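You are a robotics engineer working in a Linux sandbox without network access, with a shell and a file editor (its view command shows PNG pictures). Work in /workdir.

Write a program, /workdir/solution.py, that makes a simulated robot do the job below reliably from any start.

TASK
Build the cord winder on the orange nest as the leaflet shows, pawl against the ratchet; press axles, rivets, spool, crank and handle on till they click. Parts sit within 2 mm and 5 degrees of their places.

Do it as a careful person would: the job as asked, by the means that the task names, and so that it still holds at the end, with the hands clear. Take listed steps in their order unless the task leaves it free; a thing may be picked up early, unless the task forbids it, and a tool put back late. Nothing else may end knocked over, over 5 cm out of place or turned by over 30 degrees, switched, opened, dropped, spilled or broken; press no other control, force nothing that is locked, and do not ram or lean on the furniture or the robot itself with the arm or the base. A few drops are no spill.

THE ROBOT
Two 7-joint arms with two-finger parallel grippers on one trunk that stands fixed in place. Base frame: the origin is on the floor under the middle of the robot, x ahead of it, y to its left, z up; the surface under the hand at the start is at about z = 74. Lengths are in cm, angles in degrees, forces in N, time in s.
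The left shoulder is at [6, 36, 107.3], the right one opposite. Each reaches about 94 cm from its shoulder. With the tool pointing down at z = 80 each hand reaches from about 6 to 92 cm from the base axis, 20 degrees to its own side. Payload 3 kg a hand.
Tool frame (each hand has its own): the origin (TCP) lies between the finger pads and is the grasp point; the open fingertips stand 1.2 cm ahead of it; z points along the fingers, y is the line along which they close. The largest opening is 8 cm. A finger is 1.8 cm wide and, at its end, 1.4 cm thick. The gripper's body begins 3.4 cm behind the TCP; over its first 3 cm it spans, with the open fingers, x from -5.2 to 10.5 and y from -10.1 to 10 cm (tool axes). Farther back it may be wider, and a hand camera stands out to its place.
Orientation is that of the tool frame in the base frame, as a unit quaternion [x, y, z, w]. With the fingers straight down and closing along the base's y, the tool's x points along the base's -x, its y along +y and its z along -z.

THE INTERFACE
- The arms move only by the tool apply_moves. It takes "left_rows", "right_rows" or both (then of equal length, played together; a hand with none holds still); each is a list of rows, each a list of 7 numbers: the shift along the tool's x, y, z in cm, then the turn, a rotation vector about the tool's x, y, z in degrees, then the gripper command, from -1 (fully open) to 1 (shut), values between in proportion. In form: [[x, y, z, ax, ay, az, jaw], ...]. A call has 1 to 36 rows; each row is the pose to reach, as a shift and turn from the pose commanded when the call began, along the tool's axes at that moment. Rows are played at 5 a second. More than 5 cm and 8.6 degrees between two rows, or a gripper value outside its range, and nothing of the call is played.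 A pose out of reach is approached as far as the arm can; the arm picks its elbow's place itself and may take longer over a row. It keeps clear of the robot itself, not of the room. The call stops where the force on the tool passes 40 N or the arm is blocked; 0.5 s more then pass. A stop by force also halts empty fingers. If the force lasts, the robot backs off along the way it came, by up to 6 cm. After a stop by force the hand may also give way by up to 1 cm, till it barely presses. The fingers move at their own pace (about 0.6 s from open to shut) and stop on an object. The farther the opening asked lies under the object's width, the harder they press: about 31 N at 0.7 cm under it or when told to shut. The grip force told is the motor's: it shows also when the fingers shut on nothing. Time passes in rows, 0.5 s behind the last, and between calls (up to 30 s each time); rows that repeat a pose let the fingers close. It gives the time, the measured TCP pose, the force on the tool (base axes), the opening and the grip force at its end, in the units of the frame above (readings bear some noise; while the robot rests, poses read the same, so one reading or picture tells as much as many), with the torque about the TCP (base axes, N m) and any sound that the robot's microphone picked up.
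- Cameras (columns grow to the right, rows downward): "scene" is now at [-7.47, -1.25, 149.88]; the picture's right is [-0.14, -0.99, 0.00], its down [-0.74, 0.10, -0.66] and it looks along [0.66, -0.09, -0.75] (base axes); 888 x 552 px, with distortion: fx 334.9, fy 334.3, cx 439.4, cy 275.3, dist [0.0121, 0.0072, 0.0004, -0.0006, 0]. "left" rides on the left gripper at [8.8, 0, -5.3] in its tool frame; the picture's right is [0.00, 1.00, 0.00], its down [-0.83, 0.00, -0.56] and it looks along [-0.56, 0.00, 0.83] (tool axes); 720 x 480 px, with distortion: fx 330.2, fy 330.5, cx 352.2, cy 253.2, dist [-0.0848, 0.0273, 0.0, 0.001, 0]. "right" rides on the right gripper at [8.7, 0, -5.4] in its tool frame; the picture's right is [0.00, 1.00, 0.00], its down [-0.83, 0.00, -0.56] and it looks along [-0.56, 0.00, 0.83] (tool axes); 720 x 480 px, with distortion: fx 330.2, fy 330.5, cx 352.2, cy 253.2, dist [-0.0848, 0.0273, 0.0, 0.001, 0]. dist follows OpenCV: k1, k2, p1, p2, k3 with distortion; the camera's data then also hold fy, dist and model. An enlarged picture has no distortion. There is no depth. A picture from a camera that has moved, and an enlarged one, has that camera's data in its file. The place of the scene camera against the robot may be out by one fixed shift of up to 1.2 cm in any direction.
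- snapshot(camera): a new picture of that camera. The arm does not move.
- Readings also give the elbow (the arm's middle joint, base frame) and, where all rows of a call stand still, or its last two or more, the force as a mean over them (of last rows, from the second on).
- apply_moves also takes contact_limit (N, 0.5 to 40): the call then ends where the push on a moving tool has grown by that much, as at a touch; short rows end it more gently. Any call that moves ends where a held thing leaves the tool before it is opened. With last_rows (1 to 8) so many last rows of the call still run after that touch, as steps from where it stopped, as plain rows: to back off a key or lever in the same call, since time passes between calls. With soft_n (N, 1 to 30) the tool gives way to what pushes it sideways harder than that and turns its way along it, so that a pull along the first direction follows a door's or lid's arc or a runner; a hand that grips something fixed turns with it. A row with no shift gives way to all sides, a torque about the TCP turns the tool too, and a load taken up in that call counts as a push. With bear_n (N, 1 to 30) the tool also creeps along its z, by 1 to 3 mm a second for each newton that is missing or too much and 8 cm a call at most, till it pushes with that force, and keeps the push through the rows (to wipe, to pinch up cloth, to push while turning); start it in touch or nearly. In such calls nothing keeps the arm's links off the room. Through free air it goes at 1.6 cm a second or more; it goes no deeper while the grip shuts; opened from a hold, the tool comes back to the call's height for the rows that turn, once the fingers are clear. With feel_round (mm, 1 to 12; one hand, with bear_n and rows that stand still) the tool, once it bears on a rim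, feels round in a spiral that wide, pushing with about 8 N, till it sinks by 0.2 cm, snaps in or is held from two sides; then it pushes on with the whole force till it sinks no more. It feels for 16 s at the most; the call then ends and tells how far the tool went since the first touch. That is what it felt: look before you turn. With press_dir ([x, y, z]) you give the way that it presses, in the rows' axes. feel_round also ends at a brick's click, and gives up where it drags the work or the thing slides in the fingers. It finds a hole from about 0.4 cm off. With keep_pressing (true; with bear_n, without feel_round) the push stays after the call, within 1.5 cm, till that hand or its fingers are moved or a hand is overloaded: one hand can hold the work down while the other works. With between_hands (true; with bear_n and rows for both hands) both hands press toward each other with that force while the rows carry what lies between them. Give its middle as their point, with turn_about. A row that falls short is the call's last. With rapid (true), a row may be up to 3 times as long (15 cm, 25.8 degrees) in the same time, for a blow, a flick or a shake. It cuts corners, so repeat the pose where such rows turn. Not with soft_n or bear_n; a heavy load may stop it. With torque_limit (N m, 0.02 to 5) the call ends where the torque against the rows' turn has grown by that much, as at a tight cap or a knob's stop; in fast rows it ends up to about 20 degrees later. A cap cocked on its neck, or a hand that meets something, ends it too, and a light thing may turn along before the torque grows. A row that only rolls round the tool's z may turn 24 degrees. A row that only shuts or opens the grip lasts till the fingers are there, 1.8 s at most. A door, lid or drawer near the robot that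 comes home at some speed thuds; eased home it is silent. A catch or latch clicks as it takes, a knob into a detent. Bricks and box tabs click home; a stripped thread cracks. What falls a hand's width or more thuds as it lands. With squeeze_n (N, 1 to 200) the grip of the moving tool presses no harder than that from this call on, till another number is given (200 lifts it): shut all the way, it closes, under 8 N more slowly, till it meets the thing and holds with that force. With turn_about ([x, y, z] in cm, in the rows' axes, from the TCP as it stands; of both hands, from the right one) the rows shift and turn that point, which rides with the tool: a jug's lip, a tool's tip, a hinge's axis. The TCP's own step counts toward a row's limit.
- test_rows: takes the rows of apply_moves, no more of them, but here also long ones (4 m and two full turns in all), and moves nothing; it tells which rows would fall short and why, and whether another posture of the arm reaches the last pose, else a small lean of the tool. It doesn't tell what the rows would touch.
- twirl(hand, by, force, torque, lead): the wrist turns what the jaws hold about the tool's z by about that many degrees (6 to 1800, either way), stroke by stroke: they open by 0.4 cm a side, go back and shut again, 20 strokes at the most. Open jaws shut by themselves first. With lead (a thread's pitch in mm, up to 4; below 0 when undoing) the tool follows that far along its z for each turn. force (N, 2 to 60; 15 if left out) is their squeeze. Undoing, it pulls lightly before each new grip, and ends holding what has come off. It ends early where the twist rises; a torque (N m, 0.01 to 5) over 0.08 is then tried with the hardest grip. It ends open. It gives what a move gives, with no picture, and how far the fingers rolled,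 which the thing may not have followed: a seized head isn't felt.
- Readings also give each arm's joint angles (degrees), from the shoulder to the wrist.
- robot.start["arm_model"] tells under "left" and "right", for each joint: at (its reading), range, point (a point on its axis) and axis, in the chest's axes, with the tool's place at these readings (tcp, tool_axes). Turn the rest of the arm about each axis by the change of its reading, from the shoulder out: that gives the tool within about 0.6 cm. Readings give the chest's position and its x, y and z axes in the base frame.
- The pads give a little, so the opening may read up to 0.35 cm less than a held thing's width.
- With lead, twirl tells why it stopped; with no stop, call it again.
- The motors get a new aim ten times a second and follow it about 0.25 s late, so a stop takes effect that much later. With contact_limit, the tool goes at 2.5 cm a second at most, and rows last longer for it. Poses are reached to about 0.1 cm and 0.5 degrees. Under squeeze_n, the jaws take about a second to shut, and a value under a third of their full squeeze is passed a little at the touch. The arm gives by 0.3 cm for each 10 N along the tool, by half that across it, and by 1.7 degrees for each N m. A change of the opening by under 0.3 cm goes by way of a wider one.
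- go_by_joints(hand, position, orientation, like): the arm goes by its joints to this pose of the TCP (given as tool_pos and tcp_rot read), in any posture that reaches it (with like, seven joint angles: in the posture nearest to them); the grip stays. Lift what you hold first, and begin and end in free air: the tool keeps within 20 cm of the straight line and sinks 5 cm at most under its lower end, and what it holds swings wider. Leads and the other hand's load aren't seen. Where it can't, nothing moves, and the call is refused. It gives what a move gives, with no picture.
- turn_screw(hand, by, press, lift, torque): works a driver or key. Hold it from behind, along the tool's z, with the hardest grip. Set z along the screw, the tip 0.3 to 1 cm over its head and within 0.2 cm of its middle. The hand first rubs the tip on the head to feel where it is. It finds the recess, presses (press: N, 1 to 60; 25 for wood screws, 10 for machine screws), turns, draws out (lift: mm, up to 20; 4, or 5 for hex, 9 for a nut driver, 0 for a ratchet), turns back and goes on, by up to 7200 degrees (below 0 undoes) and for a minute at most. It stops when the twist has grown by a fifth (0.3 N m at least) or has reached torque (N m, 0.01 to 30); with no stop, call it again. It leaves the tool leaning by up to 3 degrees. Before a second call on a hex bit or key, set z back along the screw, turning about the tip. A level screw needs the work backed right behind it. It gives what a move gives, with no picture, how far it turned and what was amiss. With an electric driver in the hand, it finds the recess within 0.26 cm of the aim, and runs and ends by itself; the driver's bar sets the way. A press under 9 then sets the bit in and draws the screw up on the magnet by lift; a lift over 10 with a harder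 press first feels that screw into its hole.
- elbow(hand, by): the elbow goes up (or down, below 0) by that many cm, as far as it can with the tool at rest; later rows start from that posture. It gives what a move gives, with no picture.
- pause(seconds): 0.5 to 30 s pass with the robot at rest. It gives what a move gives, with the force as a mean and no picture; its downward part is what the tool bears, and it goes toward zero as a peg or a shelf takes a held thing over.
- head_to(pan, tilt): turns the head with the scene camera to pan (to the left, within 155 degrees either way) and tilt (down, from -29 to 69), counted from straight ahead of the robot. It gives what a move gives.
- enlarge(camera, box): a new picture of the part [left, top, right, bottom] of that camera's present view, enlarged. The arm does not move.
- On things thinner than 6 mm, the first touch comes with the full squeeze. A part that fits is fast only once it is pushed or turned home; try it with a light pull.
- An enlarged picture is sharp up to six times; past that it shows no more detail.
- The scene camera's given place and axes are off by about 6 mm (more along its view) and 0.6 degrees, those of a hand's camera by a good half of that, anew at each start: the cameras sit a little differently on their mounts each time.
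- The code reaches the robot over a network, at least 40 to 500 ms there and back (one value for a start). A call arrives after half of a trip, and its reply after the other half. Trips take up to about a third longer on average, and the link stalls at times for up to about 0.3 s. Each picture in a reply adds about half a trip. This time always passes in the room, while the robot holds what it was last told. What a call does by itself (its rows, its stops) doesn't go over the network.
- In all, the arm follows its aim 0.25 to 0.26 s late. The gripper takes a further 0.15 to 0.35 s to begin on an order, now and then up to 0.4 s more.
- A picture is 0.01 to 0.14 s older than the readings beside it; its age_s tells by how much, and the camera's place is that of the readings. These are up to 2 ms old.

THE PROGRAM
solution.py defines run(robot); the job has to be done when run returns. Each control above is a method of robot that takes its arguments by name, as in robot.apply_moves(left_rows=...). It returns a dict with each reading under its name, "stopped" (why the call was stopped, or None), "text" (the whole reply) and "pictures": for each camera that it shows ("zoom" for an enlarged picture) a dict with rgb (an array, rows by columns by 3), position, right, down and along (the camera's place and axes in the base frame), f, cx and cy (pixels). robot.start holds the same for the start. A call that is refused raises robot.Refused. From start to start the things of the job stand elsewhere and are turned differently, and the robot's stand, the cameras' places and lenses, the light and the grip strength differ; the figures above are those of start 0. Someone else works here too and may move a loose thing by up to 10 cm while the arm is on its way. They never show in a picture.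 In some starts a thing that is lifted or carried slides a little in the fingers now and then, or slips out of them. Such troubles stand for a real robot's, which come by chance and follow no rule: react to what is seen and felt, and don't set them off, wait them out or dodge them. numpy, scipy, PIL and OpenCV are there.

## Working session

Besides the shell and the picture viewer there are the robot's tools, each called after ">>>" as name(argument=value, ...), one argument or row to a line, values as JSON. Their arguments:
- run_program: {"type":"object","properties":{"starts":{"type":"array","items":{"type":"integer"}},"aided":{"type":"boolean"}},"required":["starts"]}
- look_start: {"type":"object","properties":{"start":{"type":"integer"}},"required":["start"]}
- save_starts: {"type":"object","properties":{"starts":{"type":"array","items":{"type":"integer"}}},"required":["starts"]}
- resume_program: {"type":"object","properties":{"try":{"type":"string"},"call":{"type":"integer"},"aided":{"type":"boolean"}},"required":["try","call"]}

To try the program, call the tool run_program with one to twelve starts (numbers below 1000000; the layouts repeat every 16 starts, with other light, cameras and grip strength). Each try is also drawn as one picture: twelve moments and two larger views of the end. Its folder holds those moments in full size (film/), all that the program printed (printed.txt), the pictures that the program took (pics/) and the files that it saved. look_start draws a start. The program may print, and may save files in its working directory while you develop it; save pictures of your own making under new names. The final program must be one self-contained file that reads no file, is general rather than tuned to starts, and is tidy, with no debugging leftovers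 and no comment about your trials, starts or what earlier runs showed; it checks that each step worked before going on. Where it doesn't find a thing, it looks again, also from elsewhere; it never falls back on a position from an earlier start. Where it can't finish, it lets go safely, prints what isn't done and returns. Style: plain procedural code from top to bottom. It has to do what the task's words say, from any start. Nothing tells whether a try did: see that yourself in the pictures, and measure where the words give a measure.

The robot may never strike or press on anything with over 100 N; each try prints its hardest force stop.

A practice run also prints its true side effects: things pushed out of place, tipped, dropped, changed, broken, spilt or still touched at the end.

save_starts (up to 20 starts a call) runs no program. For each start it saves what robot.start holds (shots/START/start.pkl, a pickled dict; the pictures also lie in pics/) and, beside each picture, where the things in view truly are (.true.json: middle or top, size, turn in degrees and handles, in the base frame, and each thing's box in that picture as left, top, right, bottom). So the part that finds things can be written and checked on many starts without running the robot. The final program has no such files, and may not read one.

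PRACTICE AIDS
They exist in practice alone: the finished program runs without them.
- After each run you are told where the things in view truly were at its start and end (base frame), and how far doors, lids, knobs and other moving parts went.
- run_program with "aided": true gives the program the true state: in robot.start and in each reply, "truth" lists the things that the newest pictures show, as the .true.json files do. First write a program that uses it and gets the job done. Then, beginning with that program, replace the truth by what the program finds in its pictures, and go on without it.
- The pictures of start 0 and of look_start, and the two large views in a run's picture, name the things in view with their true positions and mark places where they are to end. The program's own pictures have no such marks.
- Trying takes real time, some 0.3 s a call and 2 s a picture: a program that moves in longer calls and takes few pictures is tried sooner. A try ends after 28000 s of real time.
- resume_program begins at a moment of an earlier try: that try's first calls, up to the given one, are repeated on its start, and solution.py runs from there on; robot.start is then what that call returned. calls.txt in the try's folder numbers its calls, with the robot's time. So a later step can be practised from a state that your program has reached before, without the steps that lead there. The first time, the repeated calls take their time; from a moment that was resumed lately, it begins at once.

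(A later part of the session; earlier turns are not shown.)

```bash
cd /workdir && cat src/10_base* src/15_shapes* && cat build.py m.py dbg.py dev.py
```

```text
"""Builds the cord winder on the orange nest in the order of the leaflet."""
from functools import cache

import cv2
import numpy as np
from scipy import ndimage
from scipy.optimize import least_squares, linear_sum_assignment
from scipy.spatial import ConvexHull, cKDTree
from scipy.spatial.transform import Rotation

SIDE = {"left": 1, "right": -1}
OTHER = {"left": "right", "right": "left"}
PLATE = 1.2
TIP = 1.2
SCREWS = np.array([[x, y, 0.1] for x in (-9.2, 9.2) for y in (-4.0, 4.0)])

W = {}


class Trouble(Exception):
    """A step that did not work."""


# ---------------------------------------------------------------- frames

def unit(v):
    return np.asarray(v, float) / np.linalg.norm(v)


def turn(vector):
    """The 4 x 4 frame of a rotation vector in degrees."""
    T = np.eye(4)
    T[:3, :3] = cv2.Rodrigues(np.radians(np.asarray(vector, float)))[0]
    return T


def shift(*vector):
    T = np.eye(4)
    T[:3, 3] = np.ravel(vector)
    return T


def spin(degrees):
    return turn([0, 0, degrees])


def inverse(T):
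    out = np.eye(4)
    out[:3, :3] = T[:3, :3].T
    out[:3, 3] = -T[:3, :3].T @ T[:3, 3]
    return out


def apply(T, points):
    """Points moved by a frame, or by each of a stack of frames."""
    return np.asarray(points, float) @ T[..., :3, :3].swapaxes(-1, -2) + (T[:, None, :3, 3] if T.ndim > 2 else T[:3, 3])


def rotation_of(T):
    return Rotation.from_matrix(T[:3, :3]).as_rotvec(degrees=True)


def angle_between(a, b):
    return np.degrees(np.arccos(np.clip(unit(a) @ unit(b), -1, 1)))


def swing(a, b):
    """The shortest turn that takes direction a to direction b."""
    axis = np.cross(a, b)
    if np.linalg.norm(axis) < 1e-9:
        axis = np.cross(a, [0.6, 0.8, 0.01])
    return turn(unit(axis) * angle_between(a, b))


def heading(T):
    return np.degrees(np.arctan2(T[1, 0], T[0, 0]))


def wrap(angle, period=360.0):
    return (angle + period / 2) % period - period / 2


def blend(A, B, share):
    """The frame that lies that share of the way from A to B."""
    T = A @ turn(rotation_of(inverse(A) @ B) * share)
    T[:3, 3] = A[:3, 3] + (B[:3, 3] - A[:3, 3]) * share
    return T


UP = np.array([0.0, 0.0, 1.0])
DOWN = turn([0, 180, 0])
LENS = shift(8.67, 0, -5.3) @ turn([0, -34.2, 0]) @ spin(90)


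# ---------------------------------------------------------------- moving

def tool_frame(position, yaw=0.0, pitch=0.0):
    """The tool pointing down, pitched away from its camera's side and then turned."""
    return shift(position) @ spin(yaw) @ turn([0, -pitch, 0]) @ DOWN


def tool(hand):
    """The measured pose of a tool."""
    T = shift(W["reply"][hand + "_tool_pos"])
    T[:3, :3] = Rotation.from_quat(W["reply"][hand + "_tcp_rot"]).as_matrix()
    return T


def arm_frames(hand, joints):
    """The tool's pose at some joint angles, and how each joint moves it."""
    model = W["arm"][hand]
    T, lines = shift(W["chest"]), []
    for angle, at, point, axis in zip(joints, model["at"], model["point"], model["axis"]):
        lines.append((apply(T, point), T[:3, :3] @ axis))
        step = turn(unit(axis) * (angle - at))
        step[:3, 3] = point - step[:3, :3] @ point
        T = T @ step
    end = shift(model["tcp"])
    end[:3, :3] = np.transpose(model["tool_axes"])
    T = T @ end
    points, axes = np.array(lines).transpose(1, 0, 2)
    return T, np.c_[np.radians(np.cross(axes, T[:3, 3] - points)), axes * 0.3].T


def bearings(hand, T):
    """The direction of the wrist from the shoulder and about the wrist's roll, for tool poses."""
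    away, R = T[..., :3, 3] - 20.7 * T[..., :3, 2] - W["shoulder"][hand], T @ DOWN
    azimuth = np.degrees(np.arctan2(away[..., 1], away[..., 0]))
    twist = np.degrees(np.arctan2(R[..., 1, 0] - R[..., 0, 1], R[..., 0, 0] + R[..., 1, 1]))
    return azimuth, -45 + wrap(SIDE[hand] * (twist - azimuth) + 45)


def posture(hand, T, margin=8.0):
    """Joint angles with the elbow up that reach a tool pose, or None."""
    azimuth, roll = bearings(hand, T)
    liked = np.array([-SIDE[hand] * azimuth, 20, 0, 105, 0, 55, roll])
    weights = 1 / np.array([1, 0.1, 2, 0.1, 0.6, 0.1, 0.1])
    joints = liked.copy()
    for count in range(40):
        here, slopes = arm_frames(hand, joints)
        miss = np.r_[T[:3, 3] - here[:3, 3], rotation_of(T @ inverse(here)) * 0.3]
        if count > 5 and np.linalg.norm(miss) < 0.02:
            low, high = np.transpose(W["arm"][hand]["range"])
            joints[6] = -45 + wrap(joints[6] + 45)
            return joints if (joints > low + margin).all() and (joints < high - margin).all() else None
        pull = (liked - joints) * 0.5 * (count < 8)
        solve = (slopes * weights).T @ np.linalg.inv((slopes * weights) @ slopes.T + 1e-4 * np.eye(6))
        step = pull + solve @ (miss - slopes @ pull)
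        joints += step * min(1, 25 / np.abs(step).max())
    return None


def reach_left(hand, T):
    """How much reach an arm has left at tool poses, in cm."""
    flange = T[..., :3, 3] - 20.7 * T[..., :3, 2] - W["shoulder"][hand]
    along = (flange * T[..., :3, 2]).sum(-1)
    return 71.9 - np.hypot(along, np.sqrt((flange ** 2).sum(-1) - along ** 2) - 8.8)


def reachable(hand, T, spare=0.6):
    return reach_left(hand, T) > spare and posture(hand, T) is not None


def held(hand):
    return next((part for part in W["parts"] if part.get("hand") == hand), None)


def width_of(hand):
    return W["reply"][hand + "_grip_width"]


def take_note(reply):
    """Keeps the readings of a reply, counts clicks, and breaks off where a part has left the fingers."""
    W["reply"] = reply
    W["clicks"] += any(sound in reply.get("heard", "") for sound in ("snap", "click"))
    if reply["stopped"]:
        W["aim"] = {hand: tool(hand) for hand in SIDE}
    for hand in SIDE:
        part = held(hand)
        if part and width_of(hand) < 0.15:
            del part["hand"]
            part["pose"] = None
            raise Trouble(f"the {part['kind']} slipped out of the fingers")


def play(hand, poses, jaws=None, **options):
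    """Plays tool poses as rows and keeps track of the commanded pose."""
    if jaws is None:
        jaws = [W["opening"][hand]] * len(poses)
    for first in range(0, len(poses), 36):
        rows = []
        for T, opening in zip(poses[first:first + 36], jaws[first:first + 36]):
            step = inverse(W["aim"][hand]) @ T
            rows.append([float(v) for v in (*step[:3, 3], *rotation_of(step), np.clip(1 - opening / 4, -1, 1))])
        reply = W["robot"].apply_moves(**{hand + "_rows": rows}, **options)
        log("play", hand, len(rows), options, reply[hand + "_tool_pos"], "miss", np.round(reply[hand + "_tool_pos"] - T[:3, 3], 2), "F", reply[hand + "_force"], "w", reply[hand + "_grip_width"], reply["stopped"] or "", extra(reply))  #DBG
        W["aim"][hand], W["opening"][hand] = T, opening
        take_note(reply)
        miss = inverse(T) @ tool(hand)
        if np.linalg.norm(miss[:3, 3]) > 0.9 or np.linalg.norm(rotation_of(miss)) > 1.2 or "bear_n" in options:
            W["aim"][hand] = tool(hand)
        if reply["stopped"]:
            break
    return reply


def line(A, B, step):
    """Poses from A to B in a straight line."""
    count = np.ceil(max(np.linalg.norm(B[:3, 3] - A[:3, 3]) / step, np.linalg.norm(rotation_of(inverse(A) @ B)) / 8, 1))
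    return [blend(A, B, share) for share in np.arange(1, count + 1) / count]


def move(hand, *stations, step=4.5, rest=0, **options):
    """Moves a tool through the given poses in straight lines."""
    poses = [W["aim"][hand]]
    for T in stations:
        poses += line(poses[-1], T, step)
    return play(hand, poses[1:] + [poses[-1]] * rest, **options)


def halfway(hand, start, end):
    """The posture halfway along the straight line between two, and whether the way by the joints strays from it."""
    A, B, middle = (arm_frames(hand, joints)[0] for joints in (start, end, (start + end) / 2))
    between = (A[:3, 3] + B[:3, 3]) / 2
    strays = middle[2, 3] < min(A[2, 3], B[2, 3]) - 1 or np.linalg.norm(middle[:3, 3] - between) > 6
    middle[:3, 3] = between
    return posture(hand, middle, 3), strays


def route(hand, start, end, depth=2):
    """The postures by way of which the tool keeps near the straight line."""
    middle, strays = halfway(hand, start, end)
    if middle is None or not strays or depth == 0:
        return [end]
    return route(hand, start, middle, depth - 1) + route(hand, middle, end, depth - 1)


def joints_of(hand):
    return np.array(W["reply"][hand + "_joint angles"])


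def take_posture(hand, joints, T, depth=3):
    """Takes a tool to a pose by the joints, in halves where the robot refuses the whole way."""
    try:
        reply = W["robot"].go_by_joints(hand=hand, position=T[:3, 3].tolist(), like=joints.tolist(),
                                        orientation=Rotation.from_matrix(T[:3, :3]).as_quat().tolist())
    except W["robot"].Refused as refusal:
        log("REFUSED", hand, np.round(joints_of(hand)), np.round(joints), np.round(T[:3, 3], 1), depth, refusal)  #DBG
        middle = halfway(hand, joints_of(hand), joints)[0]
        if middle is None or depth == 0:
            raise Trouble("the arm finds no way to a pose") from refusal
        take_posture(hand, middle, arm_frames(hand, middle)[0], depth - 1)
        return take_posture(hand, joints, T, depth - 1)
    log("travel", hand, reply[hand + "_tool_pos"], "miss", np.round(reply[hand + "_tool_pos"] - T[:3, 3], 2), np.int32(reply[hand + "_joint angles"]), "w", reply[hand + "_grip_width"], reply["stopped"] or "", extra(reply))  #DBG
    W["aim"][hand] = T
    take_note(reply)
    if reply["stopped"]:
        raise Trouble("the arm was stopped on its way")


def travel(hand, T):
    """Takes a tool through free air by the joints, which also puts the elbow back on top."""
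    end = posture(hand, T, 3)
    if end is None:
        raise Trouble("a pose is out of reach")
    for joints in route(hand, joints_of(hand), end)[:-1]:
        take_posture(hand, joints, arm_frames(hand, joints)[0])
    take_posture(hand, end, T)


def wait(seconds=0.5):
    take_note(W["robot"].pause(seconds=seconds))


def park(hand, by=travel):
    """Takes a hand out of the way, to its own side."""
    home = tool_frame([44, 38 * SIDE[hand], W["table"] + 30])
    if np.linalg.norm(W["aim"][hand][:3, 3] - home[:3, 3]) > 2:
        by(hand, home)


# ---------------------------------------------------------------- cameras

def project(view, points):
    local = apply(inverse(view["T"]), points)
    return local[..., :2] / np.maximum(local[..., 2:], 0.1) * view["f"] + view["centre"]


def rays(view, pixels):
    flat = (np.asarray(pixels, float) - view["centre"]) / view["f"]
    return np.concatenate([flat, np.ones_like(flat[..., :1])], -1) @ view["T"][:3, :3].T


def on_plane(view, pixels, z):
    ray = rays(view, pixels)
    return view["T"][:3, 3] + ray * (z - view["T"][2, 3]) / ray[..., 2:]


def sample(image, pixels, border=cv2.BORDER_REPLICATE):
    """The image at the given pixels, for an array of pixels of any shape."""
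    pixels = np.asarray(pixels, np.float32)
    flat = pixels.reshape(-1, 2)
    padded = np.zeros((len(flat) // 1024 + 1) * 1024 * 2, np.float32)
    padded[:flat.size] = flat.ravel()
    out = cv2.remap(image, padded.reshape(-1, 1024, 2), None, cv2.INTER_LINEAR, borderMode=border)
    return out.reshape(-1, *image.shape[2:])[:len(flat)].reshape(*pixels.shape[:-1], *image.shape[2:])


def in_picture(view, pixels, margin=0):
    height, width = view["rgb"].shape[:2]
    return ((pixels >= margin) & (pixels <= np.array([width - 1, height - 1]) - margin)).all(-1)


def correct(view):
    """Puts the calibration of its camera into a picture's pose."""
    camera = W["camera"][view["camera"]]
    view["T"] = shift(camera["shift"]) @ view["given"] @ camera["error"]
    return view


def shoot(camera, point=None, radius=None):
    """An undistorted picture of the whole view, or of the surroundings of a point."""
    picture = W["camera"][camera]
    height, width = picture["size"]
    box = [0, 0, width, height]
    if point is not None:
        lens = tool(camera) @ W["camera"][camera]["lens"] @ W["camera"][camera]["error"]
        local = apply(inverse(lens), point)
        flat = local[:2] / local[2]
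        middle = flat * (1 + picture["bend"] * (flat @ flat)) * picture["f"] + picture["centre"]
        half = np.clip(radius * picture["f"] * np.linalg.norm(local) / local[2] ** 2, height / 12, height / 2)
        half = half * np.array([width / height, 1])
        middle = np.clip(middle, half, [width, height] - half)
        box = [int(round(v)) for v in (*(middle - half), *(middle + half))]
    zoom = W["robot"].enlarge(camera=camera, box=box)["pictures"]["zoom"]
    given = shift(zoom["position"])
    given[:3, :3] = Rotation.from_matrix(np.c_[zoom["right"], zoom["down"], zoom["along"]]).as_matrix()
    view = {"camera": camera, "given": given, "rgb": zoom["rgb"], "f": zoom["f"],
            "centre": np.array([zoom["cx"], zoom["cy"]])}
    if camera in SIDE:
        view["tcp"] = tool(camera)[:3, 3]
        view["hands"] = [(tool(hand), width_of(hand)) for hand in (camera, OTHER[camera])]
    keep(view)  #DBG
    return correct(view)


def viewpoint(point, distance, yaw, pitch=0.0, off_axis=0.0):
    """The tool pose whose camera sees a point from that distance, so many degrees over the picture's middle."""
    T = tool_frame([0, 0, 0], yaw, pitch)
    seen = distance * np.array([0, -np.sin(np.radians(off_axis)), np.cos(np.radians(off_axis))])
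    return shift(point - apply(T @ LENS, seen)) @ T


def look(hand, T, point=None, radius=None):
    """Takes a picture from a tool pose."""
    travel(hand, T)
    wait()
    return shoot(hand, point, radius)


def top_view(view, frame, half, cell):
    """The picture as it falls on the x-y plane of a frame, rows along y and columns along x."""
    xs, ys = (np.arange(-h, h + cell / 2, cell) for h in half)
    points = np.stack([*np.meshgrid(xs, ys), np.zeros((len(ys), len(xs)))], -1)
    pixels = project(view, apply(frame, points))
    return sample(view["rgb"], pixels), in_picture(view, pixels), points


def begin(robot):
    cv2.setNumThreads(1)
    W.clear()
    W.update(robot=robot, reply=robot.start, table=74.0, parts=[], clicks=0, searches=0)
    W.update(chest=np.array(robot.start["chest position"]), arm=robot.start["arm_model"])
    W["shoulder"] = {hand: W["chest"] + W["arm"][hand]["point"][0] for hand in SIDE}
    W["aim"] = {hand: tool(hand) for hand in SIDE}
    W["opening"] = {hand: 8.0 for hand in SIDE}
    W["camera"] = {name: {"shift": np.zeros(3), "lens": LENS, "error": np.eye(4), "size": picture["rgb"].shape[:2],
                          "f": picture["f"], "centre": [picture["cx"], picture["cy"]], "bend": picture["dist"][0],
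                          "white": np.ones(3)}
                   for name, picture in robot.start["pictures"].items()}
    W["robot"] = Counted(robot)  #DBG
< truncated lines 382-422 >
..."""Points spread over the faces of convex pieces."""
    points = []
    for piece in pieces:
        for a, b, c in piece[ConvexHull(piece).simplices]:
            count = int(np.ceil(max(map(np.linalg.norm, (b - a, c - a, c - b))) / spacing * 1.3))
            i, j = np.tril_indices(count + 1)
            points.append(a + np.outer(i - j, b - a) / count + np.outer(j, c - a) / count)
    points = np.vstack(points)
    return points[np.unique(np.floor(points / spacing * 1.5), axis=0, return_index=True)[1]]


BOSSES = [(-4.4, 0), (-1.23, 0), (1.81, 0), (4.6, -0.8)]
POSTS = [(-7, 1.9), (7, 1.9), (-7, -1.9), (7, -1.9)]
HOLES = [(at, 0.75 - 0.4 * (k % 2)) for k, at in enumerate(BOSSES)] + [(at, 0.27) for at in POSTS]
CRANK_PIN = (0, -2.9)
SHAFT = lathe((0.7, 0.6), (0.7, 3.6), (0.62, 3.7))
SHAPE = {
    "case": [shell(1.0), rod(0.17, 0.2, 1.75, (4.65, 1.15), 8)] + [rod(0.5, 0.2, 3.4, at) for at in POSTS],
    "cover": [shell(2.7)],
    "axle": [lathe((0.21, 0), (0.3, 0.12), (0.3, 3.22), (0.18, 3.4), sides=16), rod(0.55, 0.7, 0.85)],
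    "rivet": [lathe((0.14, 0), (0.22, 0.1), (0.22, 1.0), sides=16), lathe((0.64, 1.0), (0.64, 1.75), (0.48, 1.9))],
    "blue": [lathe((2.2, 0), (2.3, 0.1), (2.3, 0.5), (2.2, 0.6)), SHAFT],
    "yellow": [rod(1.7, 0, 0.6), rod(1.13, 0.6, 1.28), SHAFT],
    "green": [rod(0.98, 0.03, 0.7), lathe((1.9, 0.7), (2.0, 0.8), (2.0, 1.2), (1.9, 1.3))],
    "pawl": [rod(0.65, 0, 1.3), np.vstack([rod(0.46, 0.03, 0.56), rod(0.22, 0.03, 0.56, (-0.93, 2.07), 12)]),
             prism([(-1.43, 1.68), (-1.43, 1.73), (-1.1, 2.0), (-1.0, 1.7)], 0.03, 0.56)],
    "spacer": [rod(0.6, 0, 0.8)],
    "crank": [rod(1.08, 0, 1.6), np.vstack([rod(1.08, 1.1, 1.6), rod(0.68, 1.1, 1.6, CRANK_PIN)]),
              lathe((0.28, 1.6), (0.28, 2.62), (0.18, 2.75), at=CRANK_PIN, sides=16)],
    "spool": [rod(2.2, 0, 0.25), rod(2.07, 0.25, 2.25), rod(2.2, 2.25, 2.5)],
    "handle": [lathe((0.9, 0), (0.9, 2.2), (0.68, 2.5))],
}
TOOTHED = {
    "blue": [rod(2.06, 0, 0.6), SHAFT] + teeth(30, 0, cog(2.25, 0, 0.6)),
    "green": [rod(1.76, 0.7, 1.3), SHAPE["green"][0]] + teeth(26, 0, cog(1.95, 0.7, 1.3)),
    "yellow": [rod(1.45, 0, 0.6), *SHAPE["yellow"][1:]]
    + teeth(16, -2, prism([(1.8, -0.06), (1.79, 0.0), (1.34, 0.55), (1.4, -0.05)], 0, 0.6)),
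}
PITCH = {"blue": 360 / 30, "green": 360 / 26, "yellow": 360 / 16}
COUNT = {"case": 1, "spool": 1, "blue": 1, "green": 1, "yellow": 1, "handle": 1, "spacer": 2, "cover": 1,
         "crank": 1, "pawl": 1, "rivet": 4, "axle": 4}
COLOUR = {"blue": "blue", "green": "green", "yellow": "yellow", "spacer": "yellow", "handle": "red", "spool": "spool",
          "case": "plain", "axle": "steel", "rivet": "plain", "pawl": "plain", "crank": "plain", "cover": "clear"}
MIDDLE = {kind: np.array(point, float) for kind, point in {
    "case": (0, 0, 0.7), "cover": (0, 0, 1.35), "axle": (0, 0, 1.55), "rivet": (0, 0, 1.3), "blue": (0, 0, 0.9),
    "yellow": (0, 0, 1.15), "green": (0, 0, 0.85), "pawl": (-0.22, 0.45, 0.5), "spacer": (0, 0, 0.4),
    "crank": (0, -0.7, 1.05), "spool": (0, 0, 1.25), "handle": (0, 0, 1.2)}.items()}
SIZE = {kind: np.linalg.norm(np.vstack(SHAPE[kind]) - MIDDLE[kind], axis=1).max() for kind in SHAPE}
SKIN = {kind: skin(SHAPE[kind], 0.15 + 0.012 * SIZE[kind]) for kind in SHAPE}
SKIN["case"][(abs(SKIN["case"] - [0, 0, 1]) < [7.5, 2.6, 0.01]).all(1), 2] = 0.2
SKIN["case"] = np.vstack([SKIN["case"], skin([rod(0.62, 0.2, 1.0, at, 16) for at in BOSSES], 0.2)])
HEIGHT = {kind: np.vstack(SHAPE[kind])[:, 2].max() for kind in SHAPE}
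BORE = {"spool": 0.7, "handle": 0.3}
ROUND = set(SHAPE) - {"case", "cover", "pawl", "crank"}
SLIM = ("axle", "rivet", "spacer", "handle")

# The bench's fixture, in the frame of the nest.
NEST = block((-10, 10), (-4.8, 4.8), (-PLATE, 0))
TRAYS = [block(xs, (-6, 11), (-PLATE, 0)) for xs in ((-31.5, -13.5), (13.5, 31.5))]
OTHER_KIT = [block((-70, -36), (-7, 13), (-PLATE, 0)), block((-70, -37.6), (-5, 12), (0, 2.6))]
PINS = [lathe((0.4, 0), (0.4, 0.35), (0.1, 0.85), at=at, sides=12)
        for at in ((-8, 3), (-8, -3), (6, 3.35), (6, -3.35), (8.45, 0))] \
    + [rod(0.26, 0, 0.42, (-28.8 + 4.2 * k, 2.5), 12) for k in range(4)] \
    + [rod(0.26, 0, 0.8, at, 12) for at in ((16.8, 6.6), (18.1, -2), (26.6, -2))] \
    + [rod(0.62, 0, 0.7, at, 12) for at in ((22.5, 7.05), (28.2, 7.8))]
MARKS = [rod(0.33, 0, 0.08, at[:2], 12) for at in SCREWS] \
    + [rod(0.33, 0, 0.08, (side * x, y), 12) for side in (-1, 1) for x in (14.3, 30.7) for y in (-5.2, 10.2)] \
    + [rod(0.36, 0, 0, (-28.8 + 4.2 * k, y), 12) for k in range(4) for y in (-3, 8)]
LEAFLET_LEAN = 27

# The gripper, in the frame of the tool: one finger with its pad at y = 0, and the body.
PAD = np.array([(side * (0.45 + 0.45 * np.cos(a)), TIP - 0.45 + 0.45 * np.sin(a))
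                for side in (-1, 1) for a in np.radians([0, 22, 45, 68, 90])] + [(-0.9, -0.9), (0.9, -0.9)])
FINGER = [np.array([(x, y, z) for x, z in PAD for y in (0, 1.42)]), block((-1.05, 1.05), (0.3, 2.1), (-1.7, -0.9)),
          block((-1.05, 1.05), (0.6, 2.7), (-3.4, -1.7))]
BODY = [block((-2.2, 2.2), (-10.1, 10.1), (-6.4, -3.4)), block((-3.3, 3.3), (-10.4, 10.4), (-13, -6.4)),
        block((-5.2, 0), (-1.7, 1.7), (-8, -3.4)), block((5.5, 10.5), (-2.2, 2.2), (-9, -3.4)),
        block((0, 7), (-1.2, 1.2), (-11, -6)), block((-5.5, 5.5), (-8, 8), (-26, -13))]
FINGER_SKIN = np.vstack([[(x, y, z) for x, z in np.vstack([PAD, [(x, z) for x in (-0.9, 0.9) for z in (-0.35, 0.2)],
                                                           [(-0.15, TIP), (0.15, TIP)]]) for y in np.linspace(0, 1.42, 6)],
                         skin(FINGER[1:], 1.1)])
BODY_SKIN = np.vstack(BODY + [skin(BODY[:-1], 2.2), skin(BODY[-1:], 5)])


def fingers(points, opening):
    return [(points + [0, opening / 2, 0]) * [1, side, 1] for side in (-1, 1)]


def gripper_skin(opening):
    return np.vstack(fingers(FINGER_SKIN, opening) + [BODY_SKIN])


def middle_of(part):
    return apply(part["pose"], MIDDLE[part["kind"]])


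def tilt_of(pose):
    return angle_between(pose[:3, 2], UP)
import sys,glob,re
# build.py [main.py] -> dev solution.py + core.py ; build.py final -> clean solution.py
src=''.join(open(f).read() for f in sorted(glob.glob('/workdir/src/*.py')))
open('/workdir/core.py','w').write(src+open('/workdir/dbg.py').read())
if len(sys.argv)>1 and sys.argv[1]=='final':
    open('/workdir/solution.py','w').write(''.join(l for l in src.splitlines(True) if '#DBG' not in l))
elif len(sys.argv)>1 and sys.argv[1]=='core':
    pass
else:
    open('/workdir/solution.py','w').write(src+open('/workdir/dbg.py').read()+('\n\n'+open(sys.argv[1]).read() if len(sys.argv)>1 else ''))
import resource
def main():
    if "nest" not in W:
        prepare()
        log("nest", W["nest"][:3, 3], heading(W["nest"]))
    for k, step in enumerate(STEPS):
        if k < W.get("done", 0): continue
        install(*step)
        W["done"] = k + 1
        dump("s%d" % k)
        log("RSS", resource.getrusage(resource.RUSAGE_SELF).ru_maxrss // 1024, "cpu", round(_time.process_time()))
    for hand in SIDE: park(hand, go)
    print("ALL DONE")

def run(robot):
    begin(robot)
    guarded(main)


# ---------------------------------------------------------------- debug (dev build only)
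import pickle as _pickle, time as _time, os as _os
_T0 = _time.time()
_KEPT = []
_LOG = []


def log(*a):
    if not _LOG:
        _LOG.append(open("log.txt", "w") if W.get("robot") is not None else __import__("sys").stdout)
    with np.printoptions(suppress=True, linewidth=250):
        print("[%4.0f %5.0f v%d]" % (_time.time() - _T0, W.get("reply", {}).get("clock", 0), len(_KEPT)), *a, file=_LOG[0], flush=True)


def extra(reply):
    known = ("left", "right", "chest", "head", "clock", "stopped", "text", "truth", "pictures")
    return {k: v for k, v in reply.items() if not k.startswith(known)} or ""


def keep(view):
    _KEPT.append({k: v for k, v in view.items() if k != "rgb"})
    _pickle.dump((_KEPT, W["camera"]), open("views.pkl", "wb"))


class Counted:
    def __init__(s, robot, n=0):
        s.robot, s.n, s.start, s.Refused, s.truth = robot, n, robot.start, robot.Refused, robot.start.get("truth")

    def __getattr__(s, k):
        def call(**kw):
            r = getattr(s.robot, k)(**kw)
            s.n += 1
            s.truth = r.get("truth") or s.truth
            return r
        return call


def dump(name):
    log("CHECKPOINT", name, "call", W["robot"].n)
    _pickle.dump({**{k: v for k, v in W.items() if k not in ("robot", "views", "ground")}, "calls": W["robot"].n}, open(name + ".pkl", "wb"))


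def restore(robot, path):
    W.clear()
    W.update(_pickle.load(open(path, "rb")))
    W["robot"] = Counted(robot, W["calls"])
    if "board" in W: map_ground()


_NAME = {'white gear case': 'case', 'clear gear cover': 'cover', 'blue drive gear': 'blue', 'green idler gear': 'green', 'yellow ratchet gear': 'yellow', 'long black pawl': 'pawl', 'brass spacer': 'spacer', 'steel axle': 'axle', 'black push rivet': 'rivet'}


def versus_truth(kind, pose):
    t = getattr(W.get("robot"), "truth", None)
    if not t: return ""
    P = np.vstack(SHAPE[kind]); c = apply(pose, (P.min(0) + P.max(0)) / 2)
    ths = [x for x in (t["things"] if isinstance(t, dict) else t) if _NAME.get(x["name"]) == kind]
    if not ths: return ""
    th = min(ths, key=lambda x: np.linalg.norm(c - x["centre"]))
    return f"TRUTH d {np.round(c - th['centre'], 2)} tilt {tilt_of(pose):.1f}/{th['tilt']} yaw {heading(pose):.1f}/{th['yaw']}"


def overlay(v, kind, pose, pieces=None, size=240):
    k = size / v['rgb'].shape[1]
    im = cv2.resize(np.ascontiguousarray((255 * (v['rgb'] / 255.) ** 0.75).astype(np.uint8)), None, fx=k, fy=k, interpolation=cv2.INTER_CUBIC)
    lk = cv2.resize(np.dstack([np.uint8(127 + 127 * v['like'])] * 3), None, fx=k, fy=k, interpolation=cv2.INTER_NEAREST)
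    if pose is not None:
        _, px, _, _ = outline(v, pieces or SHAPE[kind], pose, 300)
        for p in (px + 0.5) * k - 0.5:
            for a in (im, lk): cv2.circle(a, (int(p[0] * 16), int(p[1] * 16)), 8, (255, 0, 255), -1, shift=4)
    return im, lk


def record(tag, part, pose, n):
    """Saves the state and an overlay of a measurement."""
    fine = part.pop("fine", None)
    name = f"o{len(_KEPT):03d}_{tag}_{part['kind']}"
    _pickle.dump(({k: v for k, v in W.items() if k not in ("robot", "ground") and (k != "before" or on_nest(part) and tag != "hand")}, [p is part for p in W["parts"]].index(True), len(_KEPT) - n, len(_KEPT), pose), open(name + ".pkl", "wb"))
    if fine:
        o = [overlay(v, part["kind"], pose, TOOTHED.get(part["kind"]), 300) for v in fine]
        cv2.imwrite(name + ".jpg", np.hstack([x[0] for x in o] + [x[1] for x in o])[..., ::-1])


def log_hand(part, pose, score, views):
    T = views[0]["hands"][0][0]; old = T @ inverse(part["grip"]); m = MIDDLE[part["kind"]]
    log("IN HAND", part["kind"], "score", round(score, 2), "moved(tool)", np.round(T[:3, :3].T @ (apply(pose, m) - apply(old, m)), 3), np.round(T[:3, :3].T @ rotation_of(pose @ inverse(old)), 1), versus_truth(part["kind"], pose))
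    record("hand", part, pose, len(views))


def guarded(f):
    try:
        f()
    except Exception:
        import traceback
        t = traceback.format_exc(); log(t); print(t[-400:]); dump("crash")
import pickle,glob,os,json,time
import core
from core import *
np.set_printoptions(suppress=True,linewidth=170,precision=3)
def rundir(n,s=None):
    return sorted(glob.glob(f'/workdir/runs/{int(n):03d}_start'+('*' if s is None else str(s))))[0]
def load(n,s=None,name='W'):
    d=rundir(n,s)
    V,cam=pickle.load(open(d+'/views.pkl','rb'))
    W.clear()
    if os.path.exists(f'{d}/{name}.pkl'): W.update(pickle.load(open(f'{d}/{name}.pkl','rb')))
    W['camera']=cam
    fs=sorted(glob.glob(d+'/pics/*zoom.png'),key=lambda f:int(os.path.basename(f).split('_')[0]))[-len(V):]
    for v,f in zip(V,fs):
        v['file']=f; correct(v)
        if 'hands' not in v and 'opening' in v: v['hands']=[(v['tool'],v['opening'])]
    for c in cam.values(): c.setdefault('white',np.ones(3))
    W.setdefault('parts',[])
    return Lazy(V)
class Lazy(list):
    def __getitem__(s,i):
        r=list.__getitem__(s,i)
        for v in (r if isinstance(r,list) else [r]):
            if 'rgb' not in v: v['rgb']=cv2.imread(v['file'])[...,::-1].copy()
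        return r
def truth(s):
    th={}
    for c in ['scene','left','right']:
        for t in json.load(open(f'/workdir/shots/{s%16}/pics/000_{c}.true.json'))['things']: th[(t['name'],tuple(t['centre']))]=t
    return list(th.values())
def show(ims,nc=3,w=480,name='a'):
    ims=[cv2.resize(np.ascontiguousarray(i),(w,int(i.shape[0]*w/i.shape[1])),interpolation=cv2.INTER_AREA if i.shape[1]>w else cv2.INTER_CUBIC) for i in ims]
    ims=[np.dstack([i]*3) if i.ndim==2 else i for i in ims]
    h=max(i.shape[0] for i in ims); ims=[np.pad(i,((0,h-i.shape[0]),(0,0),(0,0))) for i in ims]
    while len(ims)%nc: ims.append(ims[0]*0)
    cv2.imwrite(f'/workdir/pics/{name}.png',np.vstack([np.hstack(ims[i:i+nc]) for i in range(0,len(ims),nc)])[...,::-1])
def survey_data(s):
    s%=16
    V=load(11 if s in (0,1,2,3,5,6,7) else 12,s)
    return V[W['n0']:]
def gridview(v,fr,half,cell=0.008,gain=1.0,gamma=0.7,step=0.5):
    rgb,seen,pts=top_view(v,fr,half,cell)
    im=(255*np.clip(rgb/255.*gain,0,1)**gamma).astype(np.uint8)[::-1].copy()
    H,Wd=im.shape[:2]; ov=im.copy()
    for x in np.arange(-20,20,step):
        c=int(round((x+half[0])/cell)); r=H-1-int(round((x+half[1])/cell))
        cv2.line(ov,(c,0),(c,H),(0,255,255),1); cv2.line(ov,(0,r),(Wd,r),(0,255,255),1)
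    im=cv2.addWeighted(im,0.65,ov,0.35,0)
    for x in np.arange(-20,20,step):
        c=int(round((x+half[0])/cell)); r=H-1-int(round((x+half[1])/cell))
        if abs(x/step/2-round(x/step/2))<0.01:
            cv2.putText(im,'%g'%x,(c+2,H-5),0,0.5,(255,255,0),1); cv2.putText(im,'%g'%x,(2,r-2),0,0.5,(255,255,0),1)
    return im
def facing(v,p):
    d=unit(np.r_[(p-v['T'][:3,3])[:2],0]); fr=shift(p); fr[:3,:3]=np.c_[np.cross(d,UP),UP,-d]; return fr
def overlay(v,kind,pose,pieces=None,size=240):
    k=size/v['rgb'].shape[1]
    im=cv2.resize(np.ascontiguousarray((255*(v['rgb']/255.)**0.75).astype(np.uint8)),None,fx=k,fy=k,interpolation=cv2.INTER_CUBIC)
    lk=cv2.resize(np.dstack([np.uint8(127+127*v['like'])]*3),None,fx=k,fy=k,interpolation=cv2.INTER_NEAREST)
    if pose is not None:
        _,px,_,_=outline(v,pieces or SHAPE[kind],pose,400)
        for p in (px+0.5)*k-0.5:
            for a in (im,lk): cv2.circle(a,(int(p[0]*16),int(p[1]*16)),8,(255,0,255),-1,shift=4)
    return im,lk
def survey_state(s):
    V=survey_data(s); W.update(pickle.load(open(f'pics/W{s}.pkl','rb')))
    return V
def state(n,name):
    """Loads a recorded measurement: returns part, views, pose."""
    d=rundir(n); f=sorted(glob.glob(f'{d}/{name}*.pkl'))[0]
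    V=load(n); w,i,a,b,pose=pickle.load(open(f,'rb')); W.clear(); W.update(w); map_ground()
    return W['parts'][i],V[a:b],pose
```

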